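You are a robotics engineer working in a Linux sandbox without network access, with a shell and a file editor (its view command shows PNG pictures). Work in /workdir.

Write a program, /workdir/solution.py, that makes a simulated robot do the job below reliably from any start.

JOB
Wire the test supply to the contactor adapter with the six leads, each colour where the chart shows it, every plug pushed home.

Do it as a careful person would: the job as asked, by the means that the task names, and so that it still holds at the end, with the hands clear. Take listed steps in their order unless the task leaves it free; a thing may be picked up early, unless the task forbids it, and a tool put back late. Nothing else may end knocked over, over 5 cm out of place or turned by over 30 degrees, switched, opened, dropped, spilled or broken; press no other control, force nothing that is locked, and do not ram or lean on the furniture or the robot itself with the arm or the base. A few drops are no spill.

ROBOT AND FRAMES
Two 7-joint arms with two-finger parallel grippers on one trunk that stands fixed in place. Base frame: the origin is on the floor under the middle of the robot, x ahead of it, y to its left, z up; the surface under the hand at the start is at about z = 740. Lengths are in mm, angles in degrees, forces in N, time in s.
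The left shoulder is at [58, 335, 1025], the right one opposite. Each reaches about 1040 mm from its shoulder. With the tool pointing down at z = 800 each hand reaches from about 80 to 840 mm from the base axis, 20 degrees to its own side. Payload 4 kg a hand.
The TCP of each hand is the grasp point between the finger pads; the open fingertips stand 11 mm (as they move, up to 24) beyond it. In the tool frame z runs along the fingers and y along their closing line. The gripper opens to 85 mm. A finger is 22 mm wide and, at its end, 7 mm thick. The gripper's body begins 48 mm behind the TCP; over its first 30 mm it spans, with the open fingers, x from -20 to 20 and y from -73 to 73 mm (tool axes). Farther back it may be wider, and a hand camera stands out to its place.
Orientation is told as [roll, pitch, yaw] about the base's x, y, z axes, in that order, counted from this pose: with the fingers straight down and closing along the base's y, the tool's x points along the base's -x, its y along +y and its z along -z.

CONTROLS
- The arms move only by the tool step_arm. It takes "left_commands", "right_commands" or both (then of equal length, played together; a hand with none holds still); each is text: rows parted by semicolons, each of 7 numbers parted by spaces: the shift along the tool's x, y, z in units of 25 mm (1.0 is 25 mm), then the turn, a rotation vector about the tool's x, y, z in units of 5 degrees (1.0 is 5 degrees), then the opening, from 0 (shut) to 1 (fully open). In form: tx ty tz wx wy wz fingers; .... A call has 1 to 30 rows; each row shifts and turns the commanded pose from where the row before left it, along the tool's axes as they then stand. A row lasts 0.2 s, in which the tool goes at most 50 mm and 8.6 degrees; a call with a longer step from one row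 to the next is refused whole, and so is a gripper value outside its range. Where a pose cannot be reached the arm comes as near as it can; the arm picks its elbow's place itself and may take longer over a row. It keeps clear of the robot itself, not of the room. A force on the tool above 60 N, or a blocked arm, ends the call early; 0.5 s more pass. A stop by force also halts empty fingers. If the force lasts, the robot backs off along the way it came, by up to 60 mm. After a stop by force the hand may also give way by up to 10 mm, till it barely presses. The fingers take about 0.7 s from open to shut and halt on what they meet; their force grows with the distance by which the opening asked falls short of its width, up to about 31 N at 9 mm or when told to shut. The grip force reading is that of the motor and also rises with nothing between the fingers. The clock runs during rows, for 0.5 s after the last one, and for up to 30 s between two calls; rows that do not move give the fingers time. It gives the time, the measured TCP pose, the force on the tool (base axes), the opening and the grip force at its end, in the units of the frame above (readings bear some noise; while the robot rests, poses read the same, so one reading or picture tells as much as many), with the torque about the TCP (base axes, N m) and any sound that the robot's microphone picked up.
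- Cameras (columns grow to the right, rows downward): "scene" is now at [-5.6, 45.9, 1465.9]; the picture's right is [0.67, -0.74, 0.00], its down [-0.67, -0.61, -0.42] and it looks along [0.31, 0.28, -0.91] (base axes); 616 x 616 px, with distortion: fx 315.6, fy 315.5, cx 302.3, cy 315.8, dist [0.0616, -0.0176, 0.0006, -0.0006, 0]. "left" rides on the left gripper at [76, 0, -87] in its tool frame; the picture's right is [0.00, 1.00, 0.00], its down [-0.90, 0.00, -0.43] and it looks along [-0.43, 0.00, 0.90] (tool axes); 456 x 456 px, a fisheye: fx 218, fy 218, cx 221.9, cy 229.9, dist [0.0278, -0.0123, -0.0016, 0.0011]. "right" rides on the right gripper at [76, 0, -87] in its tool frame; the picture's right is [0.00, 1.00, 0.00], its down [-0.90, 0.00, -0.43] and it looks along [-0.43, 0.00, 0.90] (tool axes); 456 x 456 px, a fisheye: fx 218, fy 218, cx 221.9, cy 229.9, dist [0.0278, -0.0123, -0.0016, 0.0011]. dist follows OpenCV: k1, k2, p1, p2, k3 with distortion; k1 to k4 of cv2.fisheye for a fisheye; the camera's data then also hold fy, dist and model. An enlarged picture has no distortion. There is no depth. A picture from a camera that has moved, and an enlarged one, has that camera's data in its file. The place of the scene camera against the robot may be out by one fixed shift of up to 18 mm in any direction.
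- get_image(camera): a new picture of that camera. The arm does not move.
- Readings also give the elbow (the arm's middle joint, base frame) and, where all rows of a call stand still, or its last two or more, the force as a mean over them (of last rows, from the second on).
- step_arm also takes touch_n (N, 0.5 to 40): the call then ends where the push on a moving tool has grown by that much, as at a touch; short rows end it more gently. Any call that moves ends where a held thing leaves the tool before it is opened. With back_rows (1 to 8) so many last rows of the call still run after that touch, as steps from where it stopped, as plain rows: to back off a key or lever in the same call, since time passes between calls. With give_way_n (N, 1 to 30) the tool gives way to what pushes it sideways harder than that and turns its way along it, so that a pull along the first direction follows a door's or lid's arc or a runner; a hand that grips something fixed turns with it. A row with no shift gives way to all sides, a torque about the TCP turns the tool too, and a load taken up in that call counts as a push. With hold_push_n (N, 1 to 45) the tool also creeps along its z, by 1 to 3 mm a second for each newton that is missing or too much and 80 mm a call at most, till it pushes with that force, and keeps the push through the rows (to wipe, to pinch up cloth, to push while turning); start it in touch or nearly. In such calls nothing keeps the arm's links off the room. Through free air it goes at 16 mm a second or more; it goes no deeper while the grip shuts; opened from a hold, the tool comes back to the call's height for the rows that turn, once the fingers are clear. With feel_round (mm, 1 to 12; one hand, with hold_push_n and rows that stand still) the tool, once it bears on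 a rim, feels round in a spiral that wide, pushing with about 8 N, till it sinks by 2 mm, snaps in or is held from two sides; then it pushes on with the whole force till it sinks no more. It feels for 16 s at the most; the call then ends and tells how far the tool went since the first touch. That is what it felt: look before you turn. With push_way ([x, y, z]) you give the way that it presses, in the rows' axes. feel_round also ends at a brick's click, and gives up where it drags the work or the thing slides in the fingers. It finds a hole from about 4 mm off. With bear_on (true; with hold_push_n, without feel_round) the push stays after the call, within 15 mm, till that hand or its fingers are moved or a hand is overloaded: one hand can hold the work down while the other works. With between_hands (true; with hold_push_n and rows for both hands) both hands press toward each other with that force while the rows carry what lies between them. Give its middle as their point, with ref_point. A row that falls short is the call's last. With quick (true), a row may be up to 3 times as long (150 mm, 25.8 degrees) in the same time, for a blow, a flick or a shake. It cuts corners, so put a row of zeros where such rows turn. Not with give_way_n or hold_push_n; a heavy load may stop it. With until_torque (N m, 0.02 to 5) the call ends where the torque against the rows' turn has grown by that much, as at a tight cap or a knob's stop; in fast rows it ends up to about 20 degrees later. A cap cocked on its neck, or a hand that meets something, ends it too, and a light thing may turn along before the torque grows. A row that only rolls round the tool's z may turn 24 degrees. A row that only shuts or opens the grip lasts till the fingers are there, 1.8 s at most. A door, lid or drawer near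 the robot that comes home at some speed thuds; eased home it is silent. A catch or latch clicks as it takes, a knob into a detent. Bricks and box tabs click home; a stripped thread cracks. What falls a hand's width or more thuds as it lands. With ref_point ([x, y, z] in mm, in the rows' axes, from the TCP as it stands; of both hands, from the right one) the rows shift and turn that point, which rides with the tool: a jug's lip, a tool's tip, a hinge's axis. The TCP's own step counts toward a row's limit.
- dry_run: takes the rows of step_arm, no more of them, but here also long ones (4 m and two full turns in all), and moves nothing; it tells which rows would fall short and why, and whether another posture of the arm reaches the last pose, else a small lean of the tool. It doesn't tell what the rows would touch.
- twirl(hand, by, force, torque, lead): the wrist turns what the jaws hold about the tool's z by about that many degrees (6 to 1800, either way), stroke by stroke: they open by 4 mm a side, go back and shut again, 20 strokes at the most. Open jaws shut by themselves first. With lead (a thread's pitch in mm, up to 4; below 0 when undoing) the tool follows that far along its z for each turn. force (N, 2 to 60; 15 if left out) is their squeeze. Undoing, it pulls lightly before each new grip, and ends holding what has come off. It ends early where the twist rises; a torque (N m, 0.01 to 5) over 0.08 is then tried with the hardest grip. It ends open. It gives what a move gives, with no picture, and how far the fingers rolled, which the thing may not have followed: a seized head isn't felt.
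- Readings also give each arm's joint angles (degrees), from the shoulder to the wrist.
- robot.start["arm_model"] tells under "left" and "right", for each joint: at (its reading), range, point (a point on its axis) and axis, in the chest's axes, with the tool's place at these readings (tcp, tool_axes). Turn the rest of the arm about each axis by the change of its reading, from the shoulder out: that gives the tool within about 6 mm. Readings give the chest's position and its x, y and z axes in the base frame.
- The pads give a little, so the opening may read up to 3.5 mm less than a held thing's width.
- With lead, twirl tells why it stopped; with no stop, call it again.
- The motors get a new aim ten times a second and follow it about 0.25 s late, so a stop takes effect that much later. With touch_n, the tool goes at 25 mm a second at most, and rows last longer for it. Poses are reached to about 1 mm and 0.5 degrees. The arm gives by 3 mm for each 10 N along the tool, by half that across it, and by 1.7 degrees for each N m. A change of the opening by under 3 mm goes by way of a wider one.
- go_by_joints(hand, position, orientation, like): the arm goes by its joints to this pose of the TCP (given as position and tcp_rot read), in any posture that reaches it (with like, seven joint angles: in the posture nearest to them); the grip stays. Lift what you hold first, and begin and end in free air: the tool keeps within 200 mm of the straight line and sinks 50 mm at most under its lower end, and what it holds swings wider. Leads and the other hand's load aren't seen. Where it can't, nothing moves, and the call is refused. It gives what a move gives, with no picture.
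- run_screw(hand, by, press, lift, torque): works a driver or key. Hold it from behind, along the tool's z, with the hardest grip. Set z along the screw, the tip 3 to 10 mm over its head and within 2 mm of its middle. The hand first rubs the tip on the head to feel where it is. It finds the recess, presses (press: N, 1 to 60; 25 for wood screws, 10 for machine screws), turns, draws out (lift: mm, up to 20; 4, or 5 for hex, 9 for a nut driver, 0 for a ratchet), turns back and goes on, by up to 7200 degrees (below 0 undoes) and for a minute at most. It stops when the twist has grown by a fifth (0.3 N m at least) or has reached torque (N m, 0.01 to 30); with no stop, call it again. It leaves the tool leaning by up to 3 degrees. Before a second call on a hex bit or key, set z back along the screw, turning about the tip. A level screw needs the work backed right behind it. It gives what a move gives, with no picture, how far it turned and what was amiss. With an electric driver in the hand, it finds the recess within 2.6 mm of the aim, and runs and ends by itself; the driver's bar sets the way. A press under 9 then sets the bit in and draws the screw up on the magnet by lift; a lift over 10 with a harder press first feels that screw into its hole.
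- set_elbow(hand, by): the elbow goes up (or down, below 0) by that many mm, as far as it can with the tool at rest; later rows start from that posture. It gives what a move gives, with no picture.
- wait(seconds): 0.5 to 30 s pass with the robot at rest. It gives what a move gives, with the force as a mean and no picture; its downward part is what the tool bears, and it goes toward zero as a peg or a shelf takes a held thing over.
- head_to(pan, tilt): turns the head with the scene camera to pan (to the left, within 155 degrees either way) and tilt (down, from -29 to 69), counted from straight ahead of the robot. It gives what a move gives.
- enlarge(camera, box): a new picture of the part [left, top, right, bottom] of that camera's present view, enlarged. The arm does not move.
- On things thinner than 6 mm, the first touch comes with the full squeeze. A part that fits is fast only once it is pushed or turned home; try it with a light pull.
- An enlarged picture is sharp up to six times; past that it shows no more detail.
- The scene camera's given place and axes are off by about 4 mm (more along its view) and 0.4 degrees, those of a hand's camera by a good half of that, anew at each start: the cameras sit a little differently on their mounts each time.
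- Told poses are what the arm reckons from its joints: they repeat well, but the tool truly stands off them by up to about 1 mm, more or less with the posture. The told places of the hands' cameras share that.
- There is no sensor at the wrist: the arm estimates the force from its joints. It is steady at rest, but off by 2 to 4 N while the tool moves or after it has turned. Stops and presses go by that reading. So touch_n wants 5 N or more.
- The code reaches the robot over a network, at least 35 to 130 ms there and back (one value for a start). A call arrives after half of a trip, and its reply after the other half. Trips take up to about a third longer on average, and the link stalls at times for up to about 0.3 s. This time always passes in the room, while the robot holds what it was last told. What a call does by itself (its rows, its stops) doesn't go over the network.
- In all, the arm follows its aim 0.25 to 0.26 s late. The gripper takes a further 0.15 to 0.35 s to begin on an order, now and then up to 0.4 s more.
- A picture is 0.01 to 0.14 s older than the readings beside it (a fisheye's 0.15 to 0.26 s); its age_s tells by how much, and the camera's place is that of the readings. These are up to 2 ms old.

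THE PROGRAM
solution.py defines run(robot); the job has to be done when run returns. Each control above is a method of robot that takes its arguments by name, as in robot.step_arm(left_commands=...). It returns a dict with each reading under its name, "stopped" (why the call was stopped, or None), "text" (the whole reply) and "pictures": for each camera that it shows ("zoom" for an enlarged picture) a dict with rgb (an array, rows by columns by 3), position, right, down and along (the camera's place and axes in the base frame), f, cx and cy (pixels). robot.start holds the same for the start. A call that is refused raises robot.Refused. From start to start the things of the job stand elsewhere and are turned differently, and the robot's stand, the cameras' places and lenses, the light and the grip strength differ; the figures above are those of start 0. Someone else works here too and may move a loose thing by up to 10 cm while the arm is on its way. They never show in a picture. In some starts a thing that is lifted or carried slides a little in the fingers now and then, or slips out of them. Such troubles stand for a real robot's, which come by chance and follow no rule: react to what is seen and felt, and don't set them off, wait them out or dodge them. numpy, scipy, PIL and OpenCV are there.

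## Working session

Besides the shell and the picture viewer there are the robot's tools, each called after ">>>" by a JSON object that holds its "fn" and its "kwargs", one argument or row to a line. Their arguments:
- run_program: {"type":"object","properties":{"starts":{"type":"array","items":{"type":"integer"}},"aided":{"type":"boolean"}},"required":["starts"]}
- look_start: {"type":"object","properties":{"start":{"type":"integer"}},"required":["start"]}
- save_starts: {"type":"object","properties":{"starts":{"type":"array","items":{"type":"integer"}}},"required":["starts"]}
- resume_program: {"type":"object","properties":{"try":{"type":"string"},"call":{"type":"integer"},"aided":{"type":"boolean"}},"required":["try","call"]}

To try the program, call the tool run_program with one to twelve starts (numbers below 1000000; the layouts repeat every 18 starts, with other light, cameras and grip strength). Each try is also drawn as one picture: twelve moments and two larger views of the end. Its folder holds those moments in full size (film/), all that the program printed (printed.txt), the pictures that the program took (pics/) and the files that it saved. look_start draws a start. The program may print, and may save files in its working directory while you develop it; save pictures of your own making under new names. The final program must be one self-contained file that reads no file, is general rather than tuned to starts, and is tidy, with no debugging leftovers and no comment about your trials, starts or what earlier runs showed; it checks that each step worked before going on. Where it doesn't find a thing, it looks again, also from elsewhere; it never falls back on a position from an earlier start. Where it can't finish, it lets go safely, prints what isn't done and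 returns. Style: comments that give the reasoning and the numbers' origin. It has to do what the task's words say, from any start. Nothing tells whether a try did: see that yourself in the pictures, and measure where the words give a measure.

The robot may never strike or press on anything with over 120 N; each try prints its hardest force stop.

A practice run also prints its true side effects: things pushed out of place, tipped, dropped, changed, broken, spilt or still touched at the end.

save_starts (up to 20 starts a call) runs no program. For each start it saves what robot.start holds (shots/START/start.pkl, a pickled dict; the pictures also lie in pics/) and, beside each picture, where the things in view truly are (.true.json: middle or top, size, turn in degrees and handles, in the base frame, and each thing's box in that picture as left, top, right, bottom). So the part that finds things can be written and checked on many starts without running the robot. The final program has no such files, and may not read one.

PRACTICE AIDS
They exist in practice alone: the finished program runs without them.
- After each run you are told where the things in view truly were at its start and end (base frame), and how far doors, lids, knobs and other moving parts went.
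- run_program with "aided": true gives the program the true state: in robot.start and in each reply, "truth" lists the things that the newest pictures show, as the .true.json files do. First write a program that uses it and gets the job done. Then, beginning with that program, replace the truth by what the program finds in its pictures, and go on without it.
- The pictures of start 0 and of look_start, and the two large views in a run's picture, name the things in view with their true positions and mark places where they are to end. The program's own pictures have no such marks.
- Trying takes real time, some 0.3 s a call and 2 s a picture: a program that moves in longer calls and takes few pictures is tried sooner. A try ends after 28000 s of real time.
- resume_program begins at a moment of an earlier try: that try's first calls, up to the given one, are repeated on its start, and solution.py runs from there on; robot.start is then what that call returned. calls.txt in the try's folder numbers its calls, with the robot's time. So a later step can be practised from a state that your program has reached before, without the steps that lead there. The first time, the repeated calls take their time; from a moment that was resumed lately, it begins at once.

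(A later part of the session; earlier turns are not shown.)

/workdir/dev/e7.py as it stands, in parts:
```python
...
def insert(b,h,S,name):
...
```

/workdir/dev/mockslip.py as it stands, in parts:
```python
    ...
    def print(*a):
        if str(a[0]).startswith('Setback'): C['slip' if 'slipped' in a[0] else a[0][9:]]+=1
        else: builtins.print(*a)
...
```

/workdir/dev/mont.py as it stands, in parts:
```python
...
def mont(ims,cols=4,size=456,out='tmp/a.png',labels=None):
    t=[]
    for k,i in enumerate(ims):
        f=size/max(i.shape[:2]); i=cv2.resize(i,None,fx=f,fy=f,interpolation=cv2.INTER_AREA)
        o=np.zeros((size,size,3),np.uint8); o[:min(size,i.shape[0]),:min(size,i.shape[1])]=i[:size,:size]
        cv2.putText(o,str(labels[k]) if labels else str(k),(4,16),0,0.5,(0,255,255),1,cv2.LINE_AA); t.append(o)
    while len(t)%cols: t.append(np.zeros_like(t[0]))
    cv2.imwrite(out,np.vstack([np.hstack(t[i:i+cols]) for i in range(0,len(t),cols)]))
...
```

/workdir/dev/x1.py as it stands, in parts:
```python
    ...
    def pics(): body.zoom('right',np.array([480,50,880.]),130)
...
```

>>> {"fn": "run_program", "kwargs": {
  "starts": [12,13,14,15,16,17],
  "aided": true
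}}

```text
start 12: the program ran to its end; ended at 726 s after 404 calls; force stops 0; side effects: none; picture: runs/038_start12/film.png
truly, at the start (base frame, mm): red lead middle [604.0, 96.0, 744.0]; red plug middle [708.0, 57.0, 746.0], turned -121.0 degrees; red plug middle [686.0, 27.0, 746.0], turned -121.0 degrees; grey lead middle [542.0, 66.0, 746.0]; grey plug middle [614.0, -11.0, 746.0], turned -150.0 degrees; grey plug middle [583.0, -40.0, 746.0], turned -147.0 degrees; green lead middle [564.0, -23.0, 743.0]; green plug middle [626.0, -113.0, 746.0], turned -157.0 degrees; green plug middle [586.0, -131.0, 746.0], turned -157.0 degrees; brown lead middle [443.0, -68.0, 755.0]; brown plug middle [518.0, -144.0, 746.0], turned -140.0 degrees; brown plug middle [489.0, -165.0, 746.0], turned -122.0 degrees; blue lead middle [414.0, -176.0, 743.0]; blue plug middle [496.0, -248.0, 746.0], turned -139.0 degrees; blue plug middle [461.0, -275.0, 746.0], turned -144.0 degrees; black lead middle [300.0, -269.0, 743.0]
truly, at the end (base frame, mm): red lead middle [642.0, -294.0, 862.0]; red plug middle [552.0, -306.0, 800.0], turned 11.0 degrees; red plug middle [660.0, -199.0, 800.0], turned 25.0 degrees; grey lead middle [701.0, -306.0, 865.0]; grey plug middle [695.0, -234.0, 800.0], turned -87.0 degrees; grey plug middle [617.0, -312.0, 800.0], turned 175.0 degrees; green lead middle [688.0, -239.0, 877.0]; green plug middle [690.0, -170.0, 801.0], turned -123.0 degrees; green plug middle [612.0, -247.0, 800.0], turned -166.0 degrees; brown lead middle [736.0, -268.0, 864.0]; brown plug middle [754.0, -175.0, 800.0], turned 163.0 degrees; brown plug middle [647.0, -282.0, 800.0], turned -45.0 degrees; blue lead middle [660.0, -227.0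, 887.0]; blue plug middle [719.0, -140.0, 801.0], turned -121.0 degrees; blue plug middle [582.0, -277.0, 800.0], turned -169.0 degrees; black lead middle [685.0, -309.0, 861.0]
All twelve plugs snapped home and stand where the chart shows them.

start 13: the program ran to its end; ended at 3767 s after 1667 calls; force stops 1, the hardest at 60 N; side effects: none; picture: runs/038_start13/film.png
truly, at the start (base frame, mm): red lead middle [453.0, 309.0, 743.0]; red plug middle [562.0, 309.0, 746.0], turned -102.0 degrees; red plug middle [553.0, 265.0, 746.0], turned -102.0 degrees; grey lead middle [362.0, 140.0, 743.0]; grey plug middle [469.0, 161.0, 746.0], turned -91.0 degrees; grey plug middle [469.0, 117.0, 746.0], turned -91.0 degrees; green lead middle [408.0, 0.0, 744.0]; green plug middle [509.0, 43.0, 746.0], turned -77.0 degrees; green plug middle [517.0, 0.0, 746.0], turned -77.0 degrees; brown lead middle [400.0, -44.0, 744.0]; brown plug middle [505.0, -45.0, 746.0], turned -105.0 degrees; brown plug middle [506.0, -80.0, 746.0], turned -100.0 degrees; blue lead middle [418.0, -133.0, 755.0]; blue plug middle [528.0, -131.0, 746.0], turned 77.0 degrees; blue plug middle [513.0, -171.0, 746.0], turned 5.0 degrees; black lead middle [422.0, -224.0, 743.0]
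truly, at the end (base frame, mm): red lead middle [471.0, 23.0, 745.0]; red plug middle [492.0, 51.0, 748.0], turned 87.0 degrees; red plug middle [478.0, 52.0, 759.0], turned -151.0 degrees; grey lead middle [714.0, -25.0, 865.0]; grey plug middle [657.0, 26.0, 800.0], turned -86.0 degrees; grey plug middle [657.0, -84.0, 800.0], turned -116.0 degrees; green lead middle [494.0, 171.0, 757.0]; green plug middle [523.0, 240.0, 747.0], turned 54.0 degrees; green plug middle [499.0, 29.0, 747.0], turned -63.0 degrees; brown lead middle [709.0, 28.0, 864.0]; brown plug middle [657.0, 110.0, 800.0], turned -96.0 degrees; brown plug middle [657.0, -42.0, 800.0], turned -85.0 degrees; blue lead middle [417.0, -134.0, 756.0]; blue plug middle [528.0, -131.0, 746.0], turned 32.0 degrees; blue plug middle [514.0, -172.0, 746.0], turned 50.0 degrees; black lead middle [702.0, -36.0, 862.0]
tback: the free red plug does not hang at the station.
Setback: the free red plug does not hang at the station.
Setback: the free red plug does not hang at the station.
Setback: the free red plug does not hang at the station.
Setback: the free red plug does not hang at the station.
Setback: the free red plug does not hang at the station.
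Setback: the fingers met something beside the red plug.
Setback: the fingers met something beside the red plug.
Setback: the free green plug does not hang at the station.
Setback: the free green plug does not hang at the station.
Setback: the left arm stopped on its way.
Setback: the lead snagged.
Setback: the green plug is not where it was seen.
Setback: the green plug is not where it was seen.
Setback: the green plug is not where it was seen.
Setback: the green plug is not where it was seen.
Setback: the green plug is not where it was seen.
Setback: the green plug is not where it was seen.
Setback: the right hand shut to 0.0 mm instead of on a plug.
Setback: the right hand shut to 0.0 mm instead of on a plug.
Setback: the right hand shut to 0.0 mm instead of on a plug.
Setback: the right hand shut to 0.0 mm instead of on a plug.
Setback: the right hand shut to 0.0 mm instead of on a plug.
Setback: the right hand shut to 0.0 mm instead of on a plug.
Setback: the right hand shut to 0.0 mm instead of on a plug.
Setback: the right hand shut to 0.0 mm instead of on a plug.
Setback: the right hand shut to 0.0 mm instead of on a plug.
Setback: the right hand shut to 0.0 mm instead of on a plug.
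Setback: the free red plug does not hang at the station.
Setback: the free red plug does not hang at the station.
Setback: the free red plug does not hang at the station.
Setback: the free red plug does not hang at the station.
Setback: the free red plug does not hang at the station.
Setback: the free red plug does not hang at the station.
Setback: the free red plug does not hang at the station.
Setback: the free red plug does not hang at the station.
Setback: the free red plug does not hang at the station.
Setback: the free red plug does not hang at the station.
Not done: the blue plug is not known to be home in the supply.
Not done: the green plug is not known to be home in the supply.
Not done: the red plug is not known to be home in the supply.
Not done: the green plug is not known to be home in the adapter.
Not done: the blue plug is not known to be home in the adapter.
Not done: the red plug is not known to be home in the adapter.

start 14: the program ran to its end; ended at 718 s after 409 calls; force stops 0; side effects: none; picture: runs/038_start14/film.png
truly, at the start (base frame, mm): red lead middle [275.0, 273.0, 743.0]; red plug middle [381.0, 245.0, 746.0], turned -117.0 degrees; red plug middle [361.0, 205.0, 746.0], turned -117.0 degrees; grey lead middle [291.0, 116.0, 743.0]; grey plug middle [398.0, 140.0, 746.0], turned -89.0 degrees; grey plug middle [399.0, 96.0, 746.0], turned -89.0 degrees; green lead middle [261.0, 36.0, 743.0]; green plug middle [370.0, 51.0, 746.0], turned -93.0 degrees; green plug middle [367.0, 7.0, 746.0], turned -93.0 degrees; brown lead middle [314.0, -72.0, 743.0]; brown plug middle [422.0, -52.0, 746.0], turned -91.0 degrees; brown plug middle [421.0, -96.0, 746.0], turned -91.0 degrees; blue lead middle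 [317.0, -137.0, 743.0]; blue plug middle [427.0, -135.0, 746.0], turned -100.0 degrees; blue plug middle [419.0, -178.0, 746.0], turned -100.0 degrees; black lead middle [291.0, -297.0, 743.0]
truly, at the end (base frame, mm): red lead middle [555.0, -45.0, 870.0]; red plug middle [500.0, 27.0, 800.0], turned -70.0 degrees; red plug middle [507.0, -126.0, 800.0], turned -134.0 degrees; grey lead middle [611.0, -20.0, 863.0]; grey plug middle [550.0, 27.0, 800.0], turned -82.0 degrees; grey plug middle [557.0, -84.0, 800.0], turned -124.0 degrees; green lead middle [561.0, 21.0, 861.0]; green plug middle [500.0, 69.0, 800.0], turned -100.0 degrees; green plug middle [507.0, -42.0, 800.0], turned -110.0 degrees; brown lead middle [600.0, 27.0, 874.0]; brown plug middle [550.0, 111.0, 800.0], turned -72.0 degrees; brown plug middle [557.0, -42.0, 800.0], turned -101.0 degrees; blue lead middle [545.0, 11.0, 867.0]; blue plug middle [500.0, 111.0, 800.0], turned -68.0 degrees; blue plug middle [507.0, -84.0, 800.0], turned -83.0 degrees; black lead middle [599.0, -33.0, 861.0]
All twelve plugs snapped home and stand where the chart shows them.

start 15: the program ran to its end; ended at 702 s after 410 calls; force stops 0; side effects: none; picture: runs/038_start15/film.png
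truly, at the start (base frame, mm): red lead middle [647.0, 249.0, 743.0]; red plug middle [702.0, 154.0, 746.0], turned -162.0 degrees; red plug middle [660.0, 140.0, 746.0], turned -162.0 degrees; grey lead middle [553.0, 148.0, 743.0]; grey plug middle [641.0, 83.0, 746.0], turned -138.0 degrees; grey plug middle [608.0, 54.0, 746.0], turned -138.0 degrees; green lead middle [455.0, 39.0, 743.0]; green plug middle [558.0, 12.0, 746.0], turned -116.0 degrees; green plug middle [548.0, -20.0, 746.0], turned -115.0 degrees; brown lead middle [485.0, -18.0, 744.0]; brown plug middle [550.0, -106.0, 746.0], turned -154.0 degrees; brown plug middle [510.0, -125.0, 746.0], turned -154.0 degrees; blue lead middle [400.0, -105.0, 743.0]; blue plug middle [487.0, -171.0, 746.0], turned -139.0 degrees; blue plug middle [454.0, -200.0, 746.0], turned -139.0 degrees; black lead middle [298.0, -197.0, 743.0]
truly, at the end (base frame, mm): red lead middle [643.0, -214.0, 869.0]; red plug middle [658.0, -125.0, 800.0], turned -128.0 degrees; red plug middle [552.0, -236.0, 800.0], turned 177.0 degrees; grey lead middle [699.0, -232.0, 872.0]; grey plug middle [693.0, -159.0, 801.0], turned -95.0 degrees; grey plug middle [617.0, -241.0, 800.0], turned 177.0 degrees; green lead middle [692.0, -164.0, 875.0]; green plug middle [687.0, -94.0, 800.0], turned -106.0 degrees; green plug middle [612.0, -176.0, 800.0], turned -167.0 degrees; brown lead middle [729.0, -194.0, 873.0]; brown plug middle [752.0, -99.0, 800.0], turned -108.0 degrees; brown plug middle [647.0, -212.0, 800.0], turned -138.0 degrees; blue lead middle [657.0, -151.0, 889.0]; blue plug middle [716.0, -64.0, 800.0], turned -108.0 degrees; blue plug middle [582.0, -206.0, 800.0], turned -164.0 degrees; black lead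 middle [683.0, -234.0, 865.0]
All twelve plugs snapped home and stand where the chart shows them.

start 16: the program ran to its end; ended at 806 s after 444 calls; force stops 0; side effects: none; picture: runs/038_start16/film.png
truly, at the start (base frame, mm): red lead middle [306.0, 235.0, 743.0]; red plug middle [403.0, 286.0, 746.0], turned -74.0 degrees; red plug middle [415.0, 244.0, 746.0], turned -74.0 degrees; grey lead middle [250.0, 86.0, 744.0]; grey plug middle [324.0, 166.0, 746.0], turned -55.0 degrees; grey plug middle [352.0, 129.0, 746.0], turned -55.0 degrees; green lead middle [281.0, 79.0, 744.0]; green plug middle [391.0, 80.0, 746.0], turned -101.0 degrees; green plug middle [383.0, 36.0, 746.0], turned -100.0 degrees; brown lead middle [292.0, -78.0, 743.0]; brown plug middle [395.0, -41.0, 746.0], turned -82.0 degrees; brown plug middle [401.0, -84.0, 746.0], turned -82.0 degrees; blue lead middle [291.0, -124.0, 746.0]; blue plug middle [394.0, -112.0, 747.0], turned 104.0 degrees; blue plug middle [391.0, -153.0, 746.0], turned 67.0 degrees; black lead middle [283.0, -212.0, 743.0]
truly, at the end (base frame, mm): red lead middle [561.0, -48.0, 864.0]; red plug middle [508.0, 26.0, 800.0], turned -65.0 degrees; red plug middle [507.0, -126.0, 800.0], turned -134.0 degrees; grey lead middle [614.0, -24.0, 863.0]; grey plug middle [557.0, 26.0, 800.0], turned -86.0 degrees; grey plug middle [557.0, -84.0, 800.0], turned -99.0 degrees; green lead middle [563.0, 27.0, 853.0]; green plug middle [507.0, 68.0, 800.0], turned 163.0 degrees; green plug middle [507.0, -42.0, 800.0], turned -42.0 degrees; brown lead middle [597.0, 44.0, 845.0]; brown plug middle [557.0, -42.0, 800.0], turned -103.0 degrees; brown plug middle [557.0, 110.0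, 800.0], turned -57.0 degrees; blue lead middle [493.0, 16.0, 824.0]; blue plug middle [507.0, 110.0, 800.0], turned 124.0 degrees; blue plug middle [507.0, -84.0, 800.0], turned 99.0 degrees; black lead middle [601.0, -37.0, 861.0]
Setback: the fingers met something beside the green plug.
All twelve plugs snapped home and stand where the chart shows them.

start 17: the program ran to its end; ended at 727 s after 410 calls; force stops 0; side effects: none; picture: runs/038_start17/film.png
truly, at the start (base frame, mm): red lead middle [589.0, 137.0, 743.0]; red plug middle [681.0, 78.0, 746.0], turned -134.0 degrees; red plug middle [651.0, 47.0, 746.0], turned -134.0 degrees; grey lead middle [655.0, 78.0, 744.0]; grey plug middle [736.0, 6.0, 746.0], turned -144.0 degrees; grey plug middle [700.0, -19.0, 746.0], turned -144.0 degrees; green lead middle [547.0, -38.0, 743.0]; green plug middle [646.0, -84.0, 746.0], turned -126.0 degrees; green plug middle [620.0, -120.0, 746.0], turned -126.0 degrees; brown lead middle [491.0, -65.0, 743.0]; brown plug middle [581.0, -127.0, 746.0], turned -136.0 degrees; brown plug middle [550.0, -158.0, 746.0], turned -136.0 degrees; blue lead middle [384.0, -132.0, 743.0]; blue plug middle [483.0, -179.0, 746.0], turned -127.0 degrees; blue plug middle [456.0, -214.0, 746.0], turned -127.0 degrees; black lead middle [337.0, -246.0, 743.0]
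truly, at the end (base frame, mm): red lead middle [672.0, -253.0, 864.0]; red plug middle [695.0, -164.0, 800.0], turned -126.0 degrees; red plug middle [576.0, -265.0, 800.0], turned 177.0 degrees; grey lead middle [718.0, -260.0, 831.0]; grey plug middle [640.0, -271.0, 800.0], turned 149.0 degrees; grey plug middle [730.0, -199.0, 800.0], turned -123.0 degrees; green lead middle [714.0, -203.0, 877.0]; green plug middle [725.0, -134.0, 800.0], turned -120.0 degrees; green plug middle [635.0, -206.0, 800.0], turned -168.0 degrees; brown lead middle [751.0, -227.0, 880.0]; brown plug middle [790.0, -140.0, 800.0], turned -107.0 degrees; brown plug middle [671.0, -242.0, 800.0], turned -158.0 degrees; blue lead middle [695.0, -196.0, 883.0]; blue plug middle [755.0, -104.0, 800.0], turned -111.0 degrees; blue plug middle [606.0, -236.0, 800.0], turned -160.0 degrees; black lead middle [701.0, -262.0, 881.0]
All twelve plugs snapped home and stand where the chart shows them.
```

```bash
cd /workdir; ls runs/037_start1 runs/037_start1/pics | head -30; ls runs/037_start1/pics | wc -l;  ls runs/038_start13/pics | wc -l; head -12 runs/037_start1/calls.txt | cut -c1-250; cat runs/037_start1/pics/$(ls runs/037_start1/pics | grep json | sed -n 8p) | head -c 900; du -sh runs; df -h . | tail -1; nproc
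```

```text
runs/037_start1:
calls.txt
film
film.png
pics
printed.txt
solution.py

runs/037_start1/pics:
000_left.json
000_left.png
000_right.json
000_right.png
000_scene.json
000_scene.png
007_zoom.json
007_zoom.png
008_zoom.json
008_zoom.png
012_zoom.json
012_zoom.png
013_zoom.json
013_zoom.png
015_zoom.json
015_zoom.png
017_zoom.json
017_zoom.png
020_zoom.json
020_zoom.png
036_zoom.json
844
1076
1 5.1 s step_arm
2 9.1 s step_arm
3 13.0 s step_arm
4 16.8 s step_arm
5 16.8 s enlarge
6 18.2 s enlarge
7 21.8 s step_arm
8 22.7 s step_arm
9 22.8 s enlarge
10 23.6 s enlarge
11 23.7 s enlarge
12 28.0 s step_arm
{"position": [22.9, 11.6, 1476.2], "right": [0.1451, -0.9894, 0.0], "down": [-0.8343, -0.1224, -0.5375], "along": [0.5318, 0.078, -0.8432], "f": 1456.6, "cx": 120.3, "cy": 118.5, "age_s": 0.047}3.1G	runs
/dev/vda        252G  4.6G   77G   6% /
2
```

```bash
cd /workdir; cat >> dev/mont.py <<'E'
E
cat > dev/pics.py <<'E'
import sys,glob,json,cv2,numpy as np,os
sys.path.insert(0,'dev')
from mont import mont
def pic(f):
    p=json.load(open(f[:-4]+'.json')); p['rgb']=cv2.imread(f)[...,::-1].copy(); p['name']=os.path.basename(f)[:-4]; return p
def files(run,kind='zoom'): return sorted(glob.glob(f'runs/{run}/pics/*_{kind}.png'),key=lambda f:int(os.path.basename(f).split('_')[0]))
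def cam(f):
    p=json.load(open(f[:-4]+'.json')); return 'S' if p['position'][2]>1400 and abs(p['position'][0])<100 else 'H%d'%p['position'][2]
if __name__=='__main__':
    run=sys.argv[1]
    if len(sys.argv)==2:
        print(' '.join(os.path.basename(f).split('_')[0]+cam(f) for f in files(run)))
    else:
        F=[f for n in eval(sys.argv[2]) for f in glob.glob(f'runs/{run}/pics/{n:03d}_*.png')]
        mont([cv2.imread(f) for f in F],int(sys.argv[3]),int(sys.argv[4]),labels=[os.path.basename(f) for f in F])
E
for r in 037_start1 037_start9; do python3 dev/pics.py $r | cut -c1-900; done; head -5 runs/037_start9/printed.txt; uniq -c runs/038_start13/printed.txt | head -20; uniq -c runs/037_start9/printed.txt | head; ls runs/037_start1/pics | sed 's/[0-9]*_//' | sort | uniq -c
```

```text
007S 008S 012S 013S 015S 017H982 020H897 036H881 038H873 041H874 046H870 048H874 050H874 052H874 056H1026 058H888 061H857 075H1016 077H889 079H858 093S 094S 095S 096S 097S 098S 099S 100S 102S 103S 106S 107S 108S 109S 110S 111S 112S 113S 114S 116S 119S 120S 121S 122S 123S 124S 125S 126S 127S 129S 132S 133S 134S 135S 136S 137S 138S 139S 140S 141S 145S 146S 147S 148S 149S 150S 151S 152S 153S 154S 158S 159S 160S 161S 162S 163S 164S 165S 166S 167S 171S 172S 173S 174S 175S 176S 177S 178S 179S 180S 184S 185S 186S 187S 188S 189S 190S 191S 192S 193S 197S 198S 199S 200S 201S 202S 203S 204S 205S 206S 210S 211S 212S 213S 214S 215S 216S 217S 218S 219S 223S 224S 225S 226S 228H997 230H914 245H881 247H886 249H886 254H870 256H872 258H873 260H872 262H872 266H889 269H858 282H889 284H844 296S 297S 299H983 301H898 315H881 317H875 319H875 323H871 325H876 327H875 329H874 334H888 336H858 349H889 351H858 363S 36
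005S 006S 010S 011S 012S 015H982 019S 020S 023H982 027S 028S 031H982 035S 036S 039H983 043S 044S 047H982 051S 052S 055H982 059S 060S 063H982 067S 068S 070H982 074S 075S 078H982 082S 083S 085H982 089S 090S 093H982 095H897 111H880 113H876 115H876 119H871 121H877 124H878 126H878 129H1028 131H888 133H857 146H1015 148H889 150H859 163S 164S 166H982 168H898 182H882 184H874 186H874 191H871 193H873 195H873 197H873 199H875 201H875 205H888 208H857 221H890 223H857 235S 236S 237S 238S 240H983 242H898 257H881 259H877 261H877 265H871 267H873 269H873 271H872 273H873 275H873 278H873 282H887 284H857 297H889 299H858 311S 312S 314H998 316H913 330H879 332H880 334H880 338H872 340H877 342H877 345H878 347H878 351H887 353H856 366H890 368H850 379S 380S 383H982 385H896 398H882 400H875 402H876 406H870 408H876 410H875 412H875 414H875 416H874 420H888 422H858 435H889 437H857 448S 449S 451H983 454S 455S 457H983 460S 46
Setback: the black plug is not where it was seen.
Setback: the black plug is not where it was seen.
Setback: the black plug is not where it was seen.
Setback: the black plug is not where it was seen.
Setback: the black plug is not where it was seen.
      1 Setback: the plug slipped out of the right hand.
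      4 Setback: the free green plug does not hang at the station.
      2 Setback: the right hand shut to 0.0 mm instead of on a plug.
      2 Setback: the free green plug does not hang at the station.
      1 Setback: the fingers met something beside the green plug.
     12 Setback: the right hand shut to 0.0 mm instead of on a plug.
      1 Setback: the fingers met something beside the red plug.
      2 Setback: the right hand shut to 0.0 mm instead of on a plug.
      5 Setback: the free red plug does not hang at the station.
      1 Setback: the right hand shut to 0.0 mm instead of on a plug.
      1 Setback: the free green plug does not hang at the station.
     18 Setback: the right hand shut to 0.0 mm instead of on a plug.
      8 Setback: the free red plug does not hang at the station.
      2 Setback: the fingers met something beside the red plug.
      2 Setback: the free green plug does not hang at the station.
      1 Setback: the left arm stopped on its way.
      1 Setback: the lead snagged.
      6 Setback: the green plug is not where it was seen.
     10 Setback: the right hand shut to 0.0 mm instead of on a plug.
     10 Setback: the free red plug does not hang at the station.
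     30 Setback: the black plug is not where it was seen.
      1 Setback: the right hand shut to 4.0 mm instead of on a plug.
      1 Setback: the lead snagged.
      1 Setback: the grey lead was not found.
      1 Setback: there is no room for the hand beside the plugs.
      1 Setback: the grey lead was not found.
      1 Setback: there is no room for the hand beside the plugs.
      3 Setback: the grey lead was not found.
      1 Setback: there is no room for the hand beside the plugs.
      2 Setback: the grey lead was not found.
      1 left.json
      1 left.png
      1 right.json
      1 right.png
     31 scene.json
     31 scene.png
    389 zoom.json
    389 zoom.png
```

```bash
cd /workdir; python3 - <<'E'
import sys; sys.path.insert(0,'dev')
from pics import *
F=[f'runs/037_start1/pics/{n:03d}_zoom.png' for n in (94,95,96,97,98,99,100,102)]+[f'runs/037_start9/pics/{n:03d}_zoom.png' for n in (11,12,15,20)]
mont([cv2.imread(f) for f in F],4,450,labels=[f[9:-9] for f in F])
E
```

```text
(no output)
```

View /workdir/tmp/a.png

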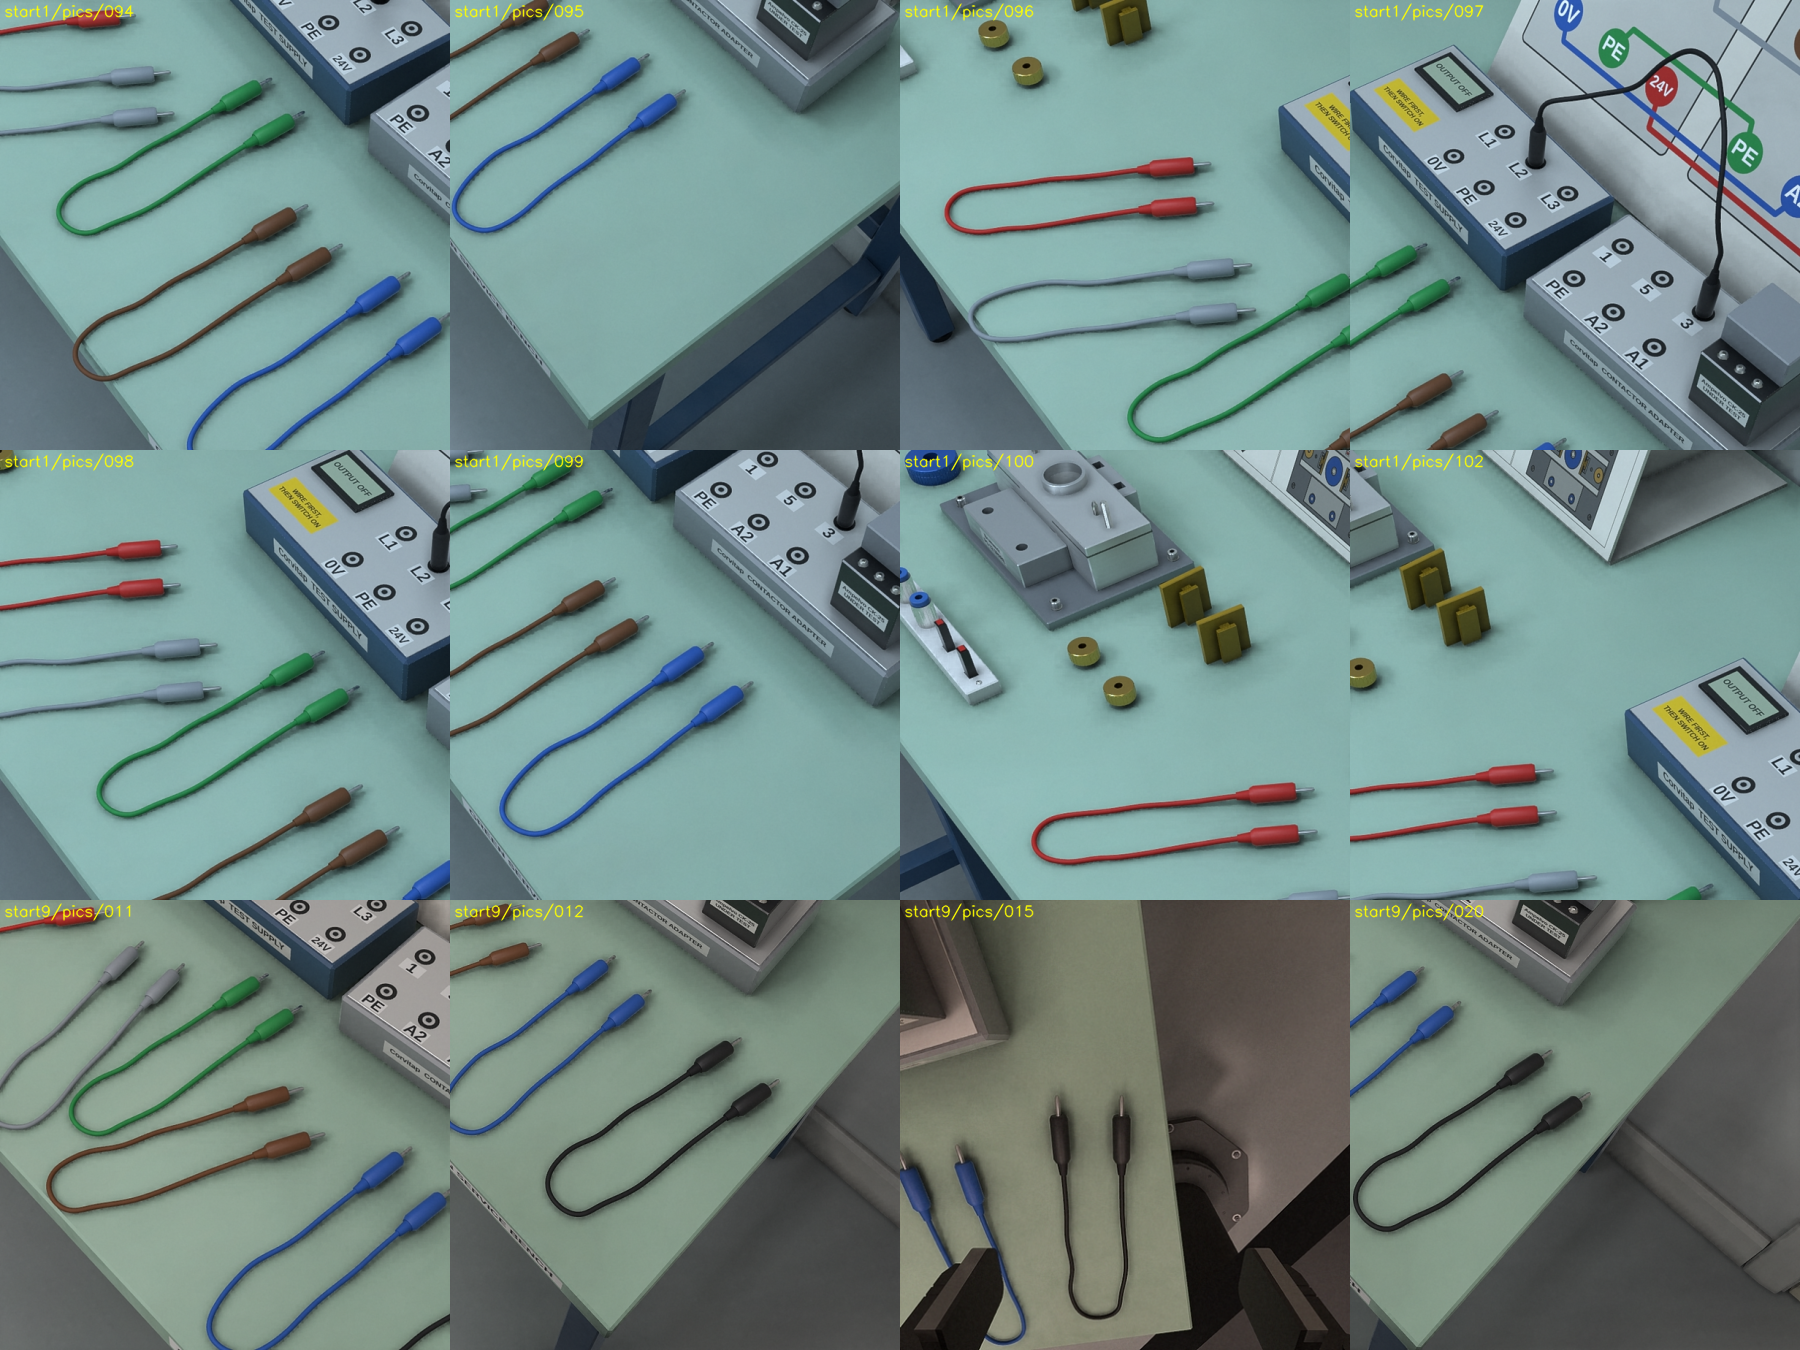

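```bash
cd /workdir; for r in 037_start4 037_start6 038_start13; do echo $r; python3 dev/pics.py $r | cut -c1-1000; done; grep -v "step_arm$\|enlarge$" runs/037_start4/calls.txt | head -5
```

```text
037_start4
006S 007S 010S 011S 012S 015H982 017H897 033H882 035H877 037H877 042H871 043H871 046H870 048H877 050H879 052H882 055H880 057H878 059H875 061H874 065H872 069H1027 071H886 073H857 087H986 090H890 092H858 106S 107S 109H999 111H913 128H881 130H880 131H880 133H881 135H880 136H880 139H881 140H881 144H880 146H879 147H879 149H896 152H892 154H893 156H884 158H883 159H883 161H881 162H881 173S 174S 177H982 179H898 193H881 194H880 198H881 199H881 210S 211S 212S 214H961 216H878 231H881 232H881 236H881 237H880 248S 249S 250S 251S 252S 253S 254S 255S 256S 257S 258S 261H961 263H898 276H881 277H881 281H881 282H881 293S 294S 295S 296S 297S 298S 299S 300S 301S 302S 303S 305H961 307H876 320H880 321H880 326H880 327H880 337S 338S 340H981 342H896 355H880 357H874 359H875 363H870 365H875 367H875 369H876 373H888 375H857 388H891 390H860 392H857 403S 404S 405S 406S 408H998 410H913 424H879 426H891 428H891 432H870 434H883 436H880 438H880 440H881 442H882 444H882 449H887 451H867 463H891 465H860 467H848 479S 480S 482H9
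037_start6
006S 007S 011S 012S 013S 016H982 018H896 034H880 036H874 038H874 043H869 045H876 048H875 050H876 052H876 056H1026 058H887 061H858 075H1003 077H890 079H858 093S 094S 096H983 099H899 115H881 117H873 119H873 124H871 126H876 128H876 133H887 135H865 149H889 151H857 164S 165S 167H981 169H896 186H881 188H873 191H873 195H870 197H875 199H873 201H873 206H888 208H855 221H888 223H857 235S 236S 237S 238S 241H1012 243H922 257H881 259H893 261H893 266H872 268H880 270H881 272H881 275H871 277H878 279H878 281H878 284H871 286H879 288H878 291H877 293H878 295H878 305S 306S 307S 309H981 311H896 324H883 325H883 329H882 330H883 339S 340S 343H982 345H896 356H883 357H883 362H883 363H883 373S 374S 376H982 378H897 390H882 391H882 395H882 396H882 405S 406S 408H982 410H897 421H882 422H882 432S 433S 435H981 437H897 450H880 452H875 454H875 459H872 462H877 464H876 466H876 470H888 472H858 484H888 486H859 503S 504S 505S 508H1007 510H912 523H882 525H883 527H883 531H870 533H877 535H876 537H877 539H875 541H875 545H888 547H8
038_start13
007S 008S 012S 013S 014S 017H983 019H897 037H881 039H874 041H874 046H871 049H875 051H874 053H874 057H1026 059H887 062H856 076H1028 078H889 080H857 095S 096S 097S 098S 101H982 103H897 120H881 122H877 124H877 129H872 131H877 133H876 135H876 137H876 139H876 144H888 146H858 160H888 162H859 176S 177S 179H979 182H895 196H882 199H874 201H873 203H874 207H870 209H876 211H875 213H875 218H889 220H859 234H888 236H856 249S 250S 253H983 255H898 269H881 271H872 273H873 278H871 280H877 282H877 284H877 286H876 288H876 305H881 306H881 310H881 311H881 320S 321S 322S 323S 324S 325S 326S 327S 328S 330H983 332H898 347H881 349H869 351H871 353H869 355H870 356H870 358H881 359H881 364H882 365H882 375S 376S 377S 380H982 382H897 395H881 397H877 398H877 400H875 401H875 403H874 404H874 406H881 407H881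 409H877 410H877 412H874 413H874 415H881 416H881 418H877 419H877 427H880 429H877 431H876 433H877 435H878 437H877 438H877 440H877 442H877 444H876 445H876 459S 460S 464H983 467H897 480H882 481H880 483H877 484H877 486H881
340 668.8 s go_by_joints
491 926.6 s go_by_joints
1072 1874.7 s go_by_joints
```

```bash
cd /workdir; python3 dev/pics.py 037_start4 "[107,111,128,130,133,139,144,149,152,154,156,158,174,179,193,211,214,216,231,249]" 5 380
```

```text
(no output)
```

View /workdir/tmp/a.png

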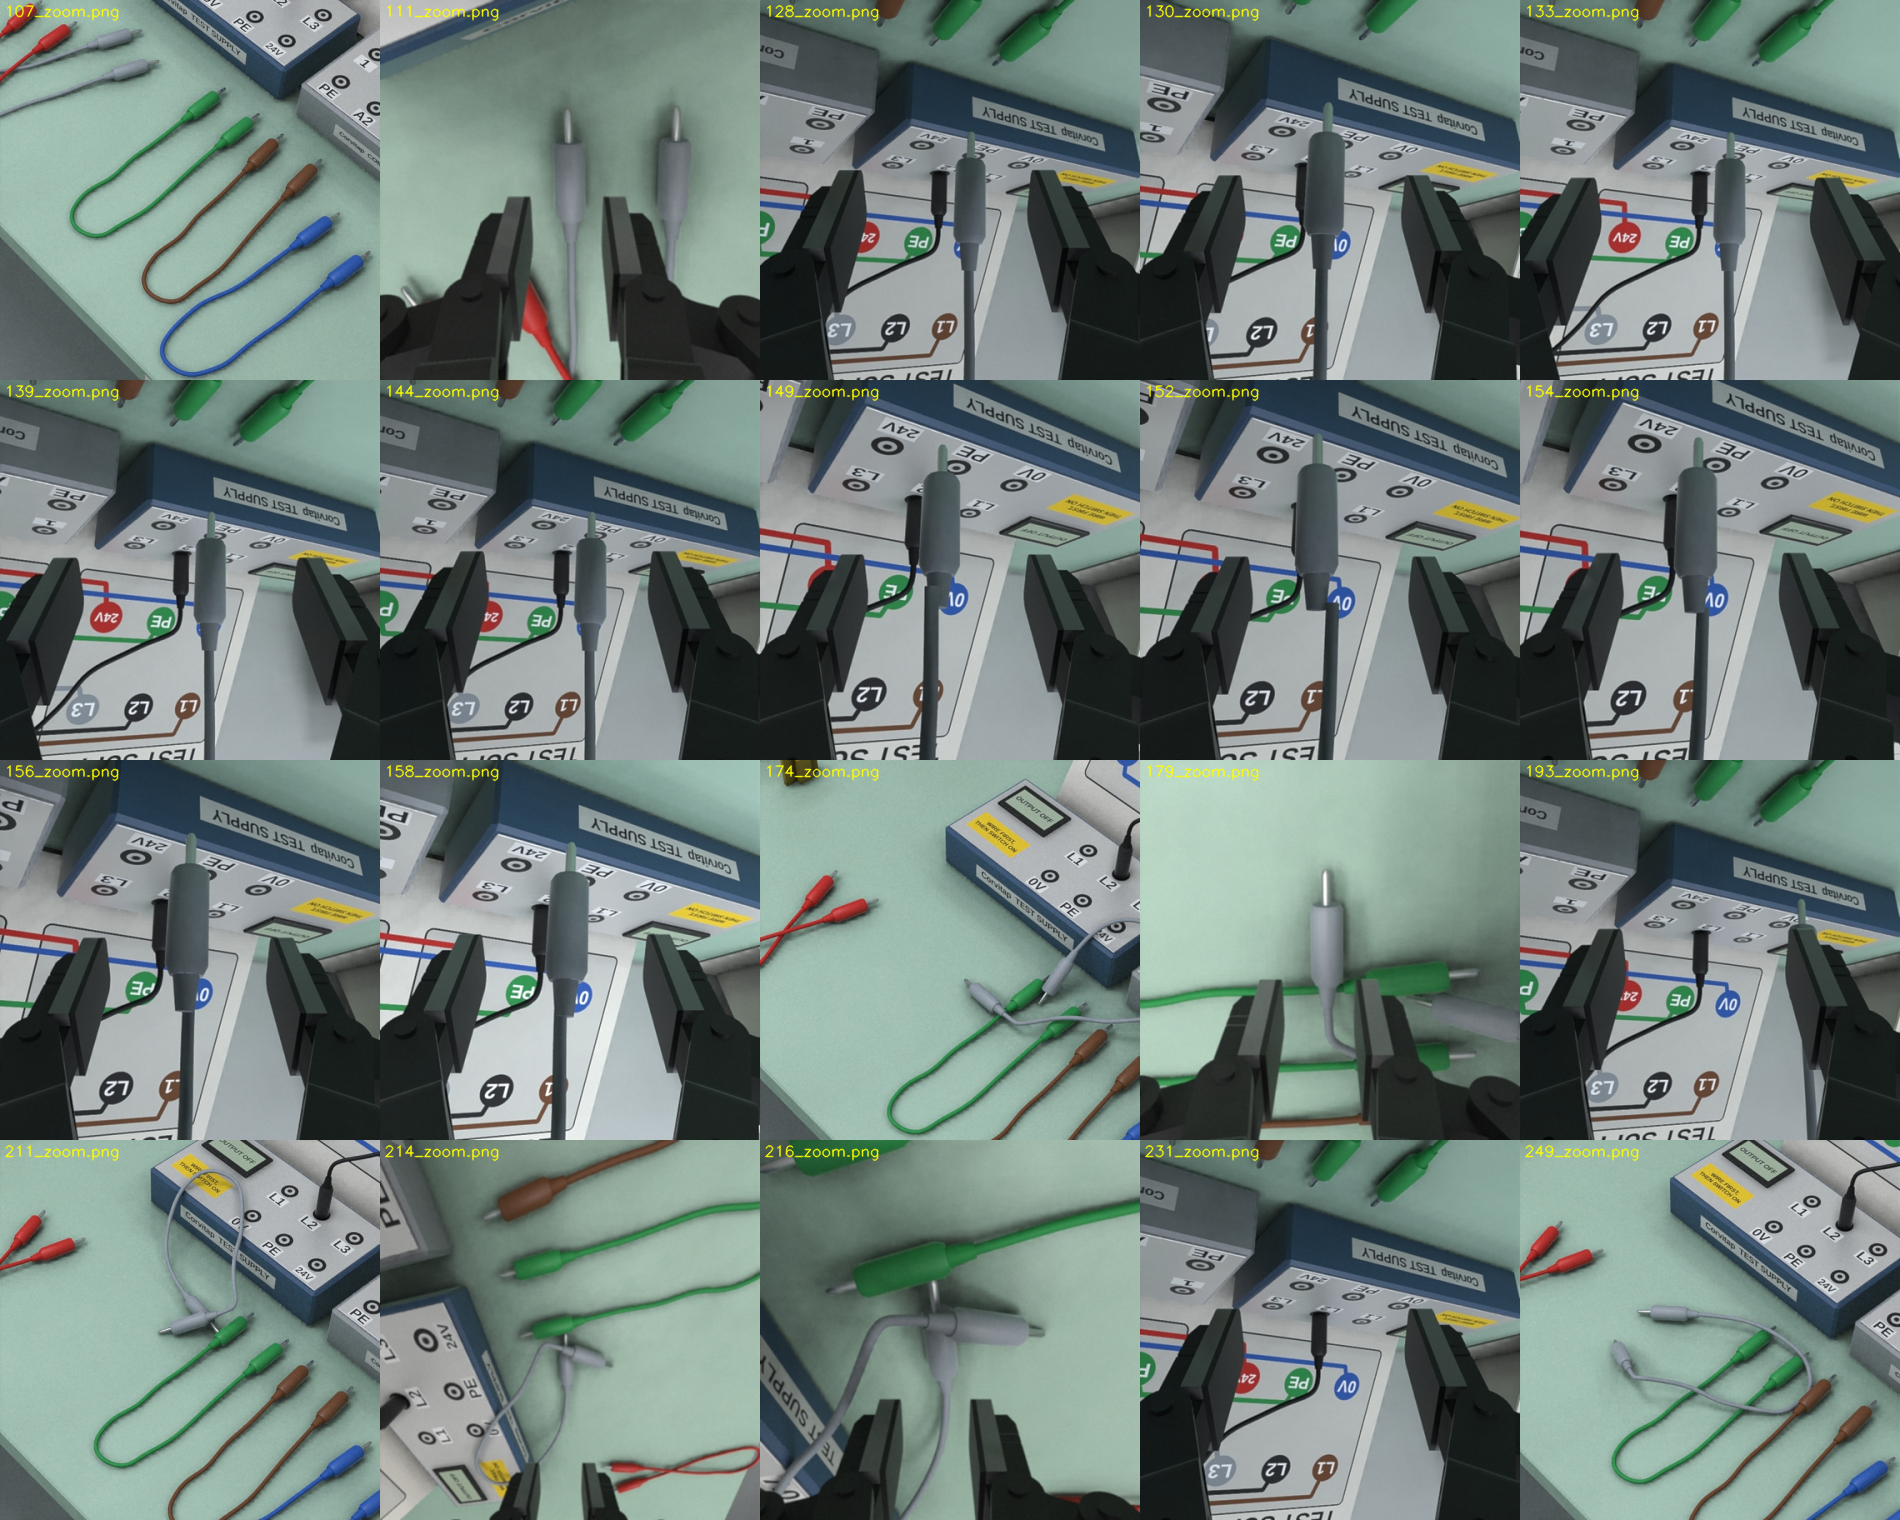

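```bash
cd /workdir; python3 dev/pics.py 037_start6 "[238,243,257,261,266,268,272,275,277,281,284,286,291,295,306,307,311,324,329,340]" 5 380; cp tmp/a.png tmp/b.png; python3 dev/pics.py 038_start13 "[250,255,273,278,280,286,288,305,306,310,321,324,332,347,351,355,358,376,382,395]" 5 380; sed -n 286,306p runs/038_start13/calls.txt | tr '\n' ';'
```

```text
286 544.0 s enlarge;287 548.9 s step_arm;288 549.1 s enlarge;289 551.0 s step_arm;290 551.0 s enlarge;291 552.3 s step_arm;292 553.6 s step_arm;293 555.0 s step_arm;294 556.6 s step_arm;295 562.0 s step_arm;296 566.1 s step_arm;297 569.9 s step_arm;298 570.7 s step_arm;299 573.0 s go_by_joints;300 574.9 s go_by_joints;301 576.8 s go_by_joints;302 578.7 s go_by_joints;303 580.0 s step_arm;304 580.1 s enlarge;305 581.7 s step_arm;306 581.8 s enlarge;
```

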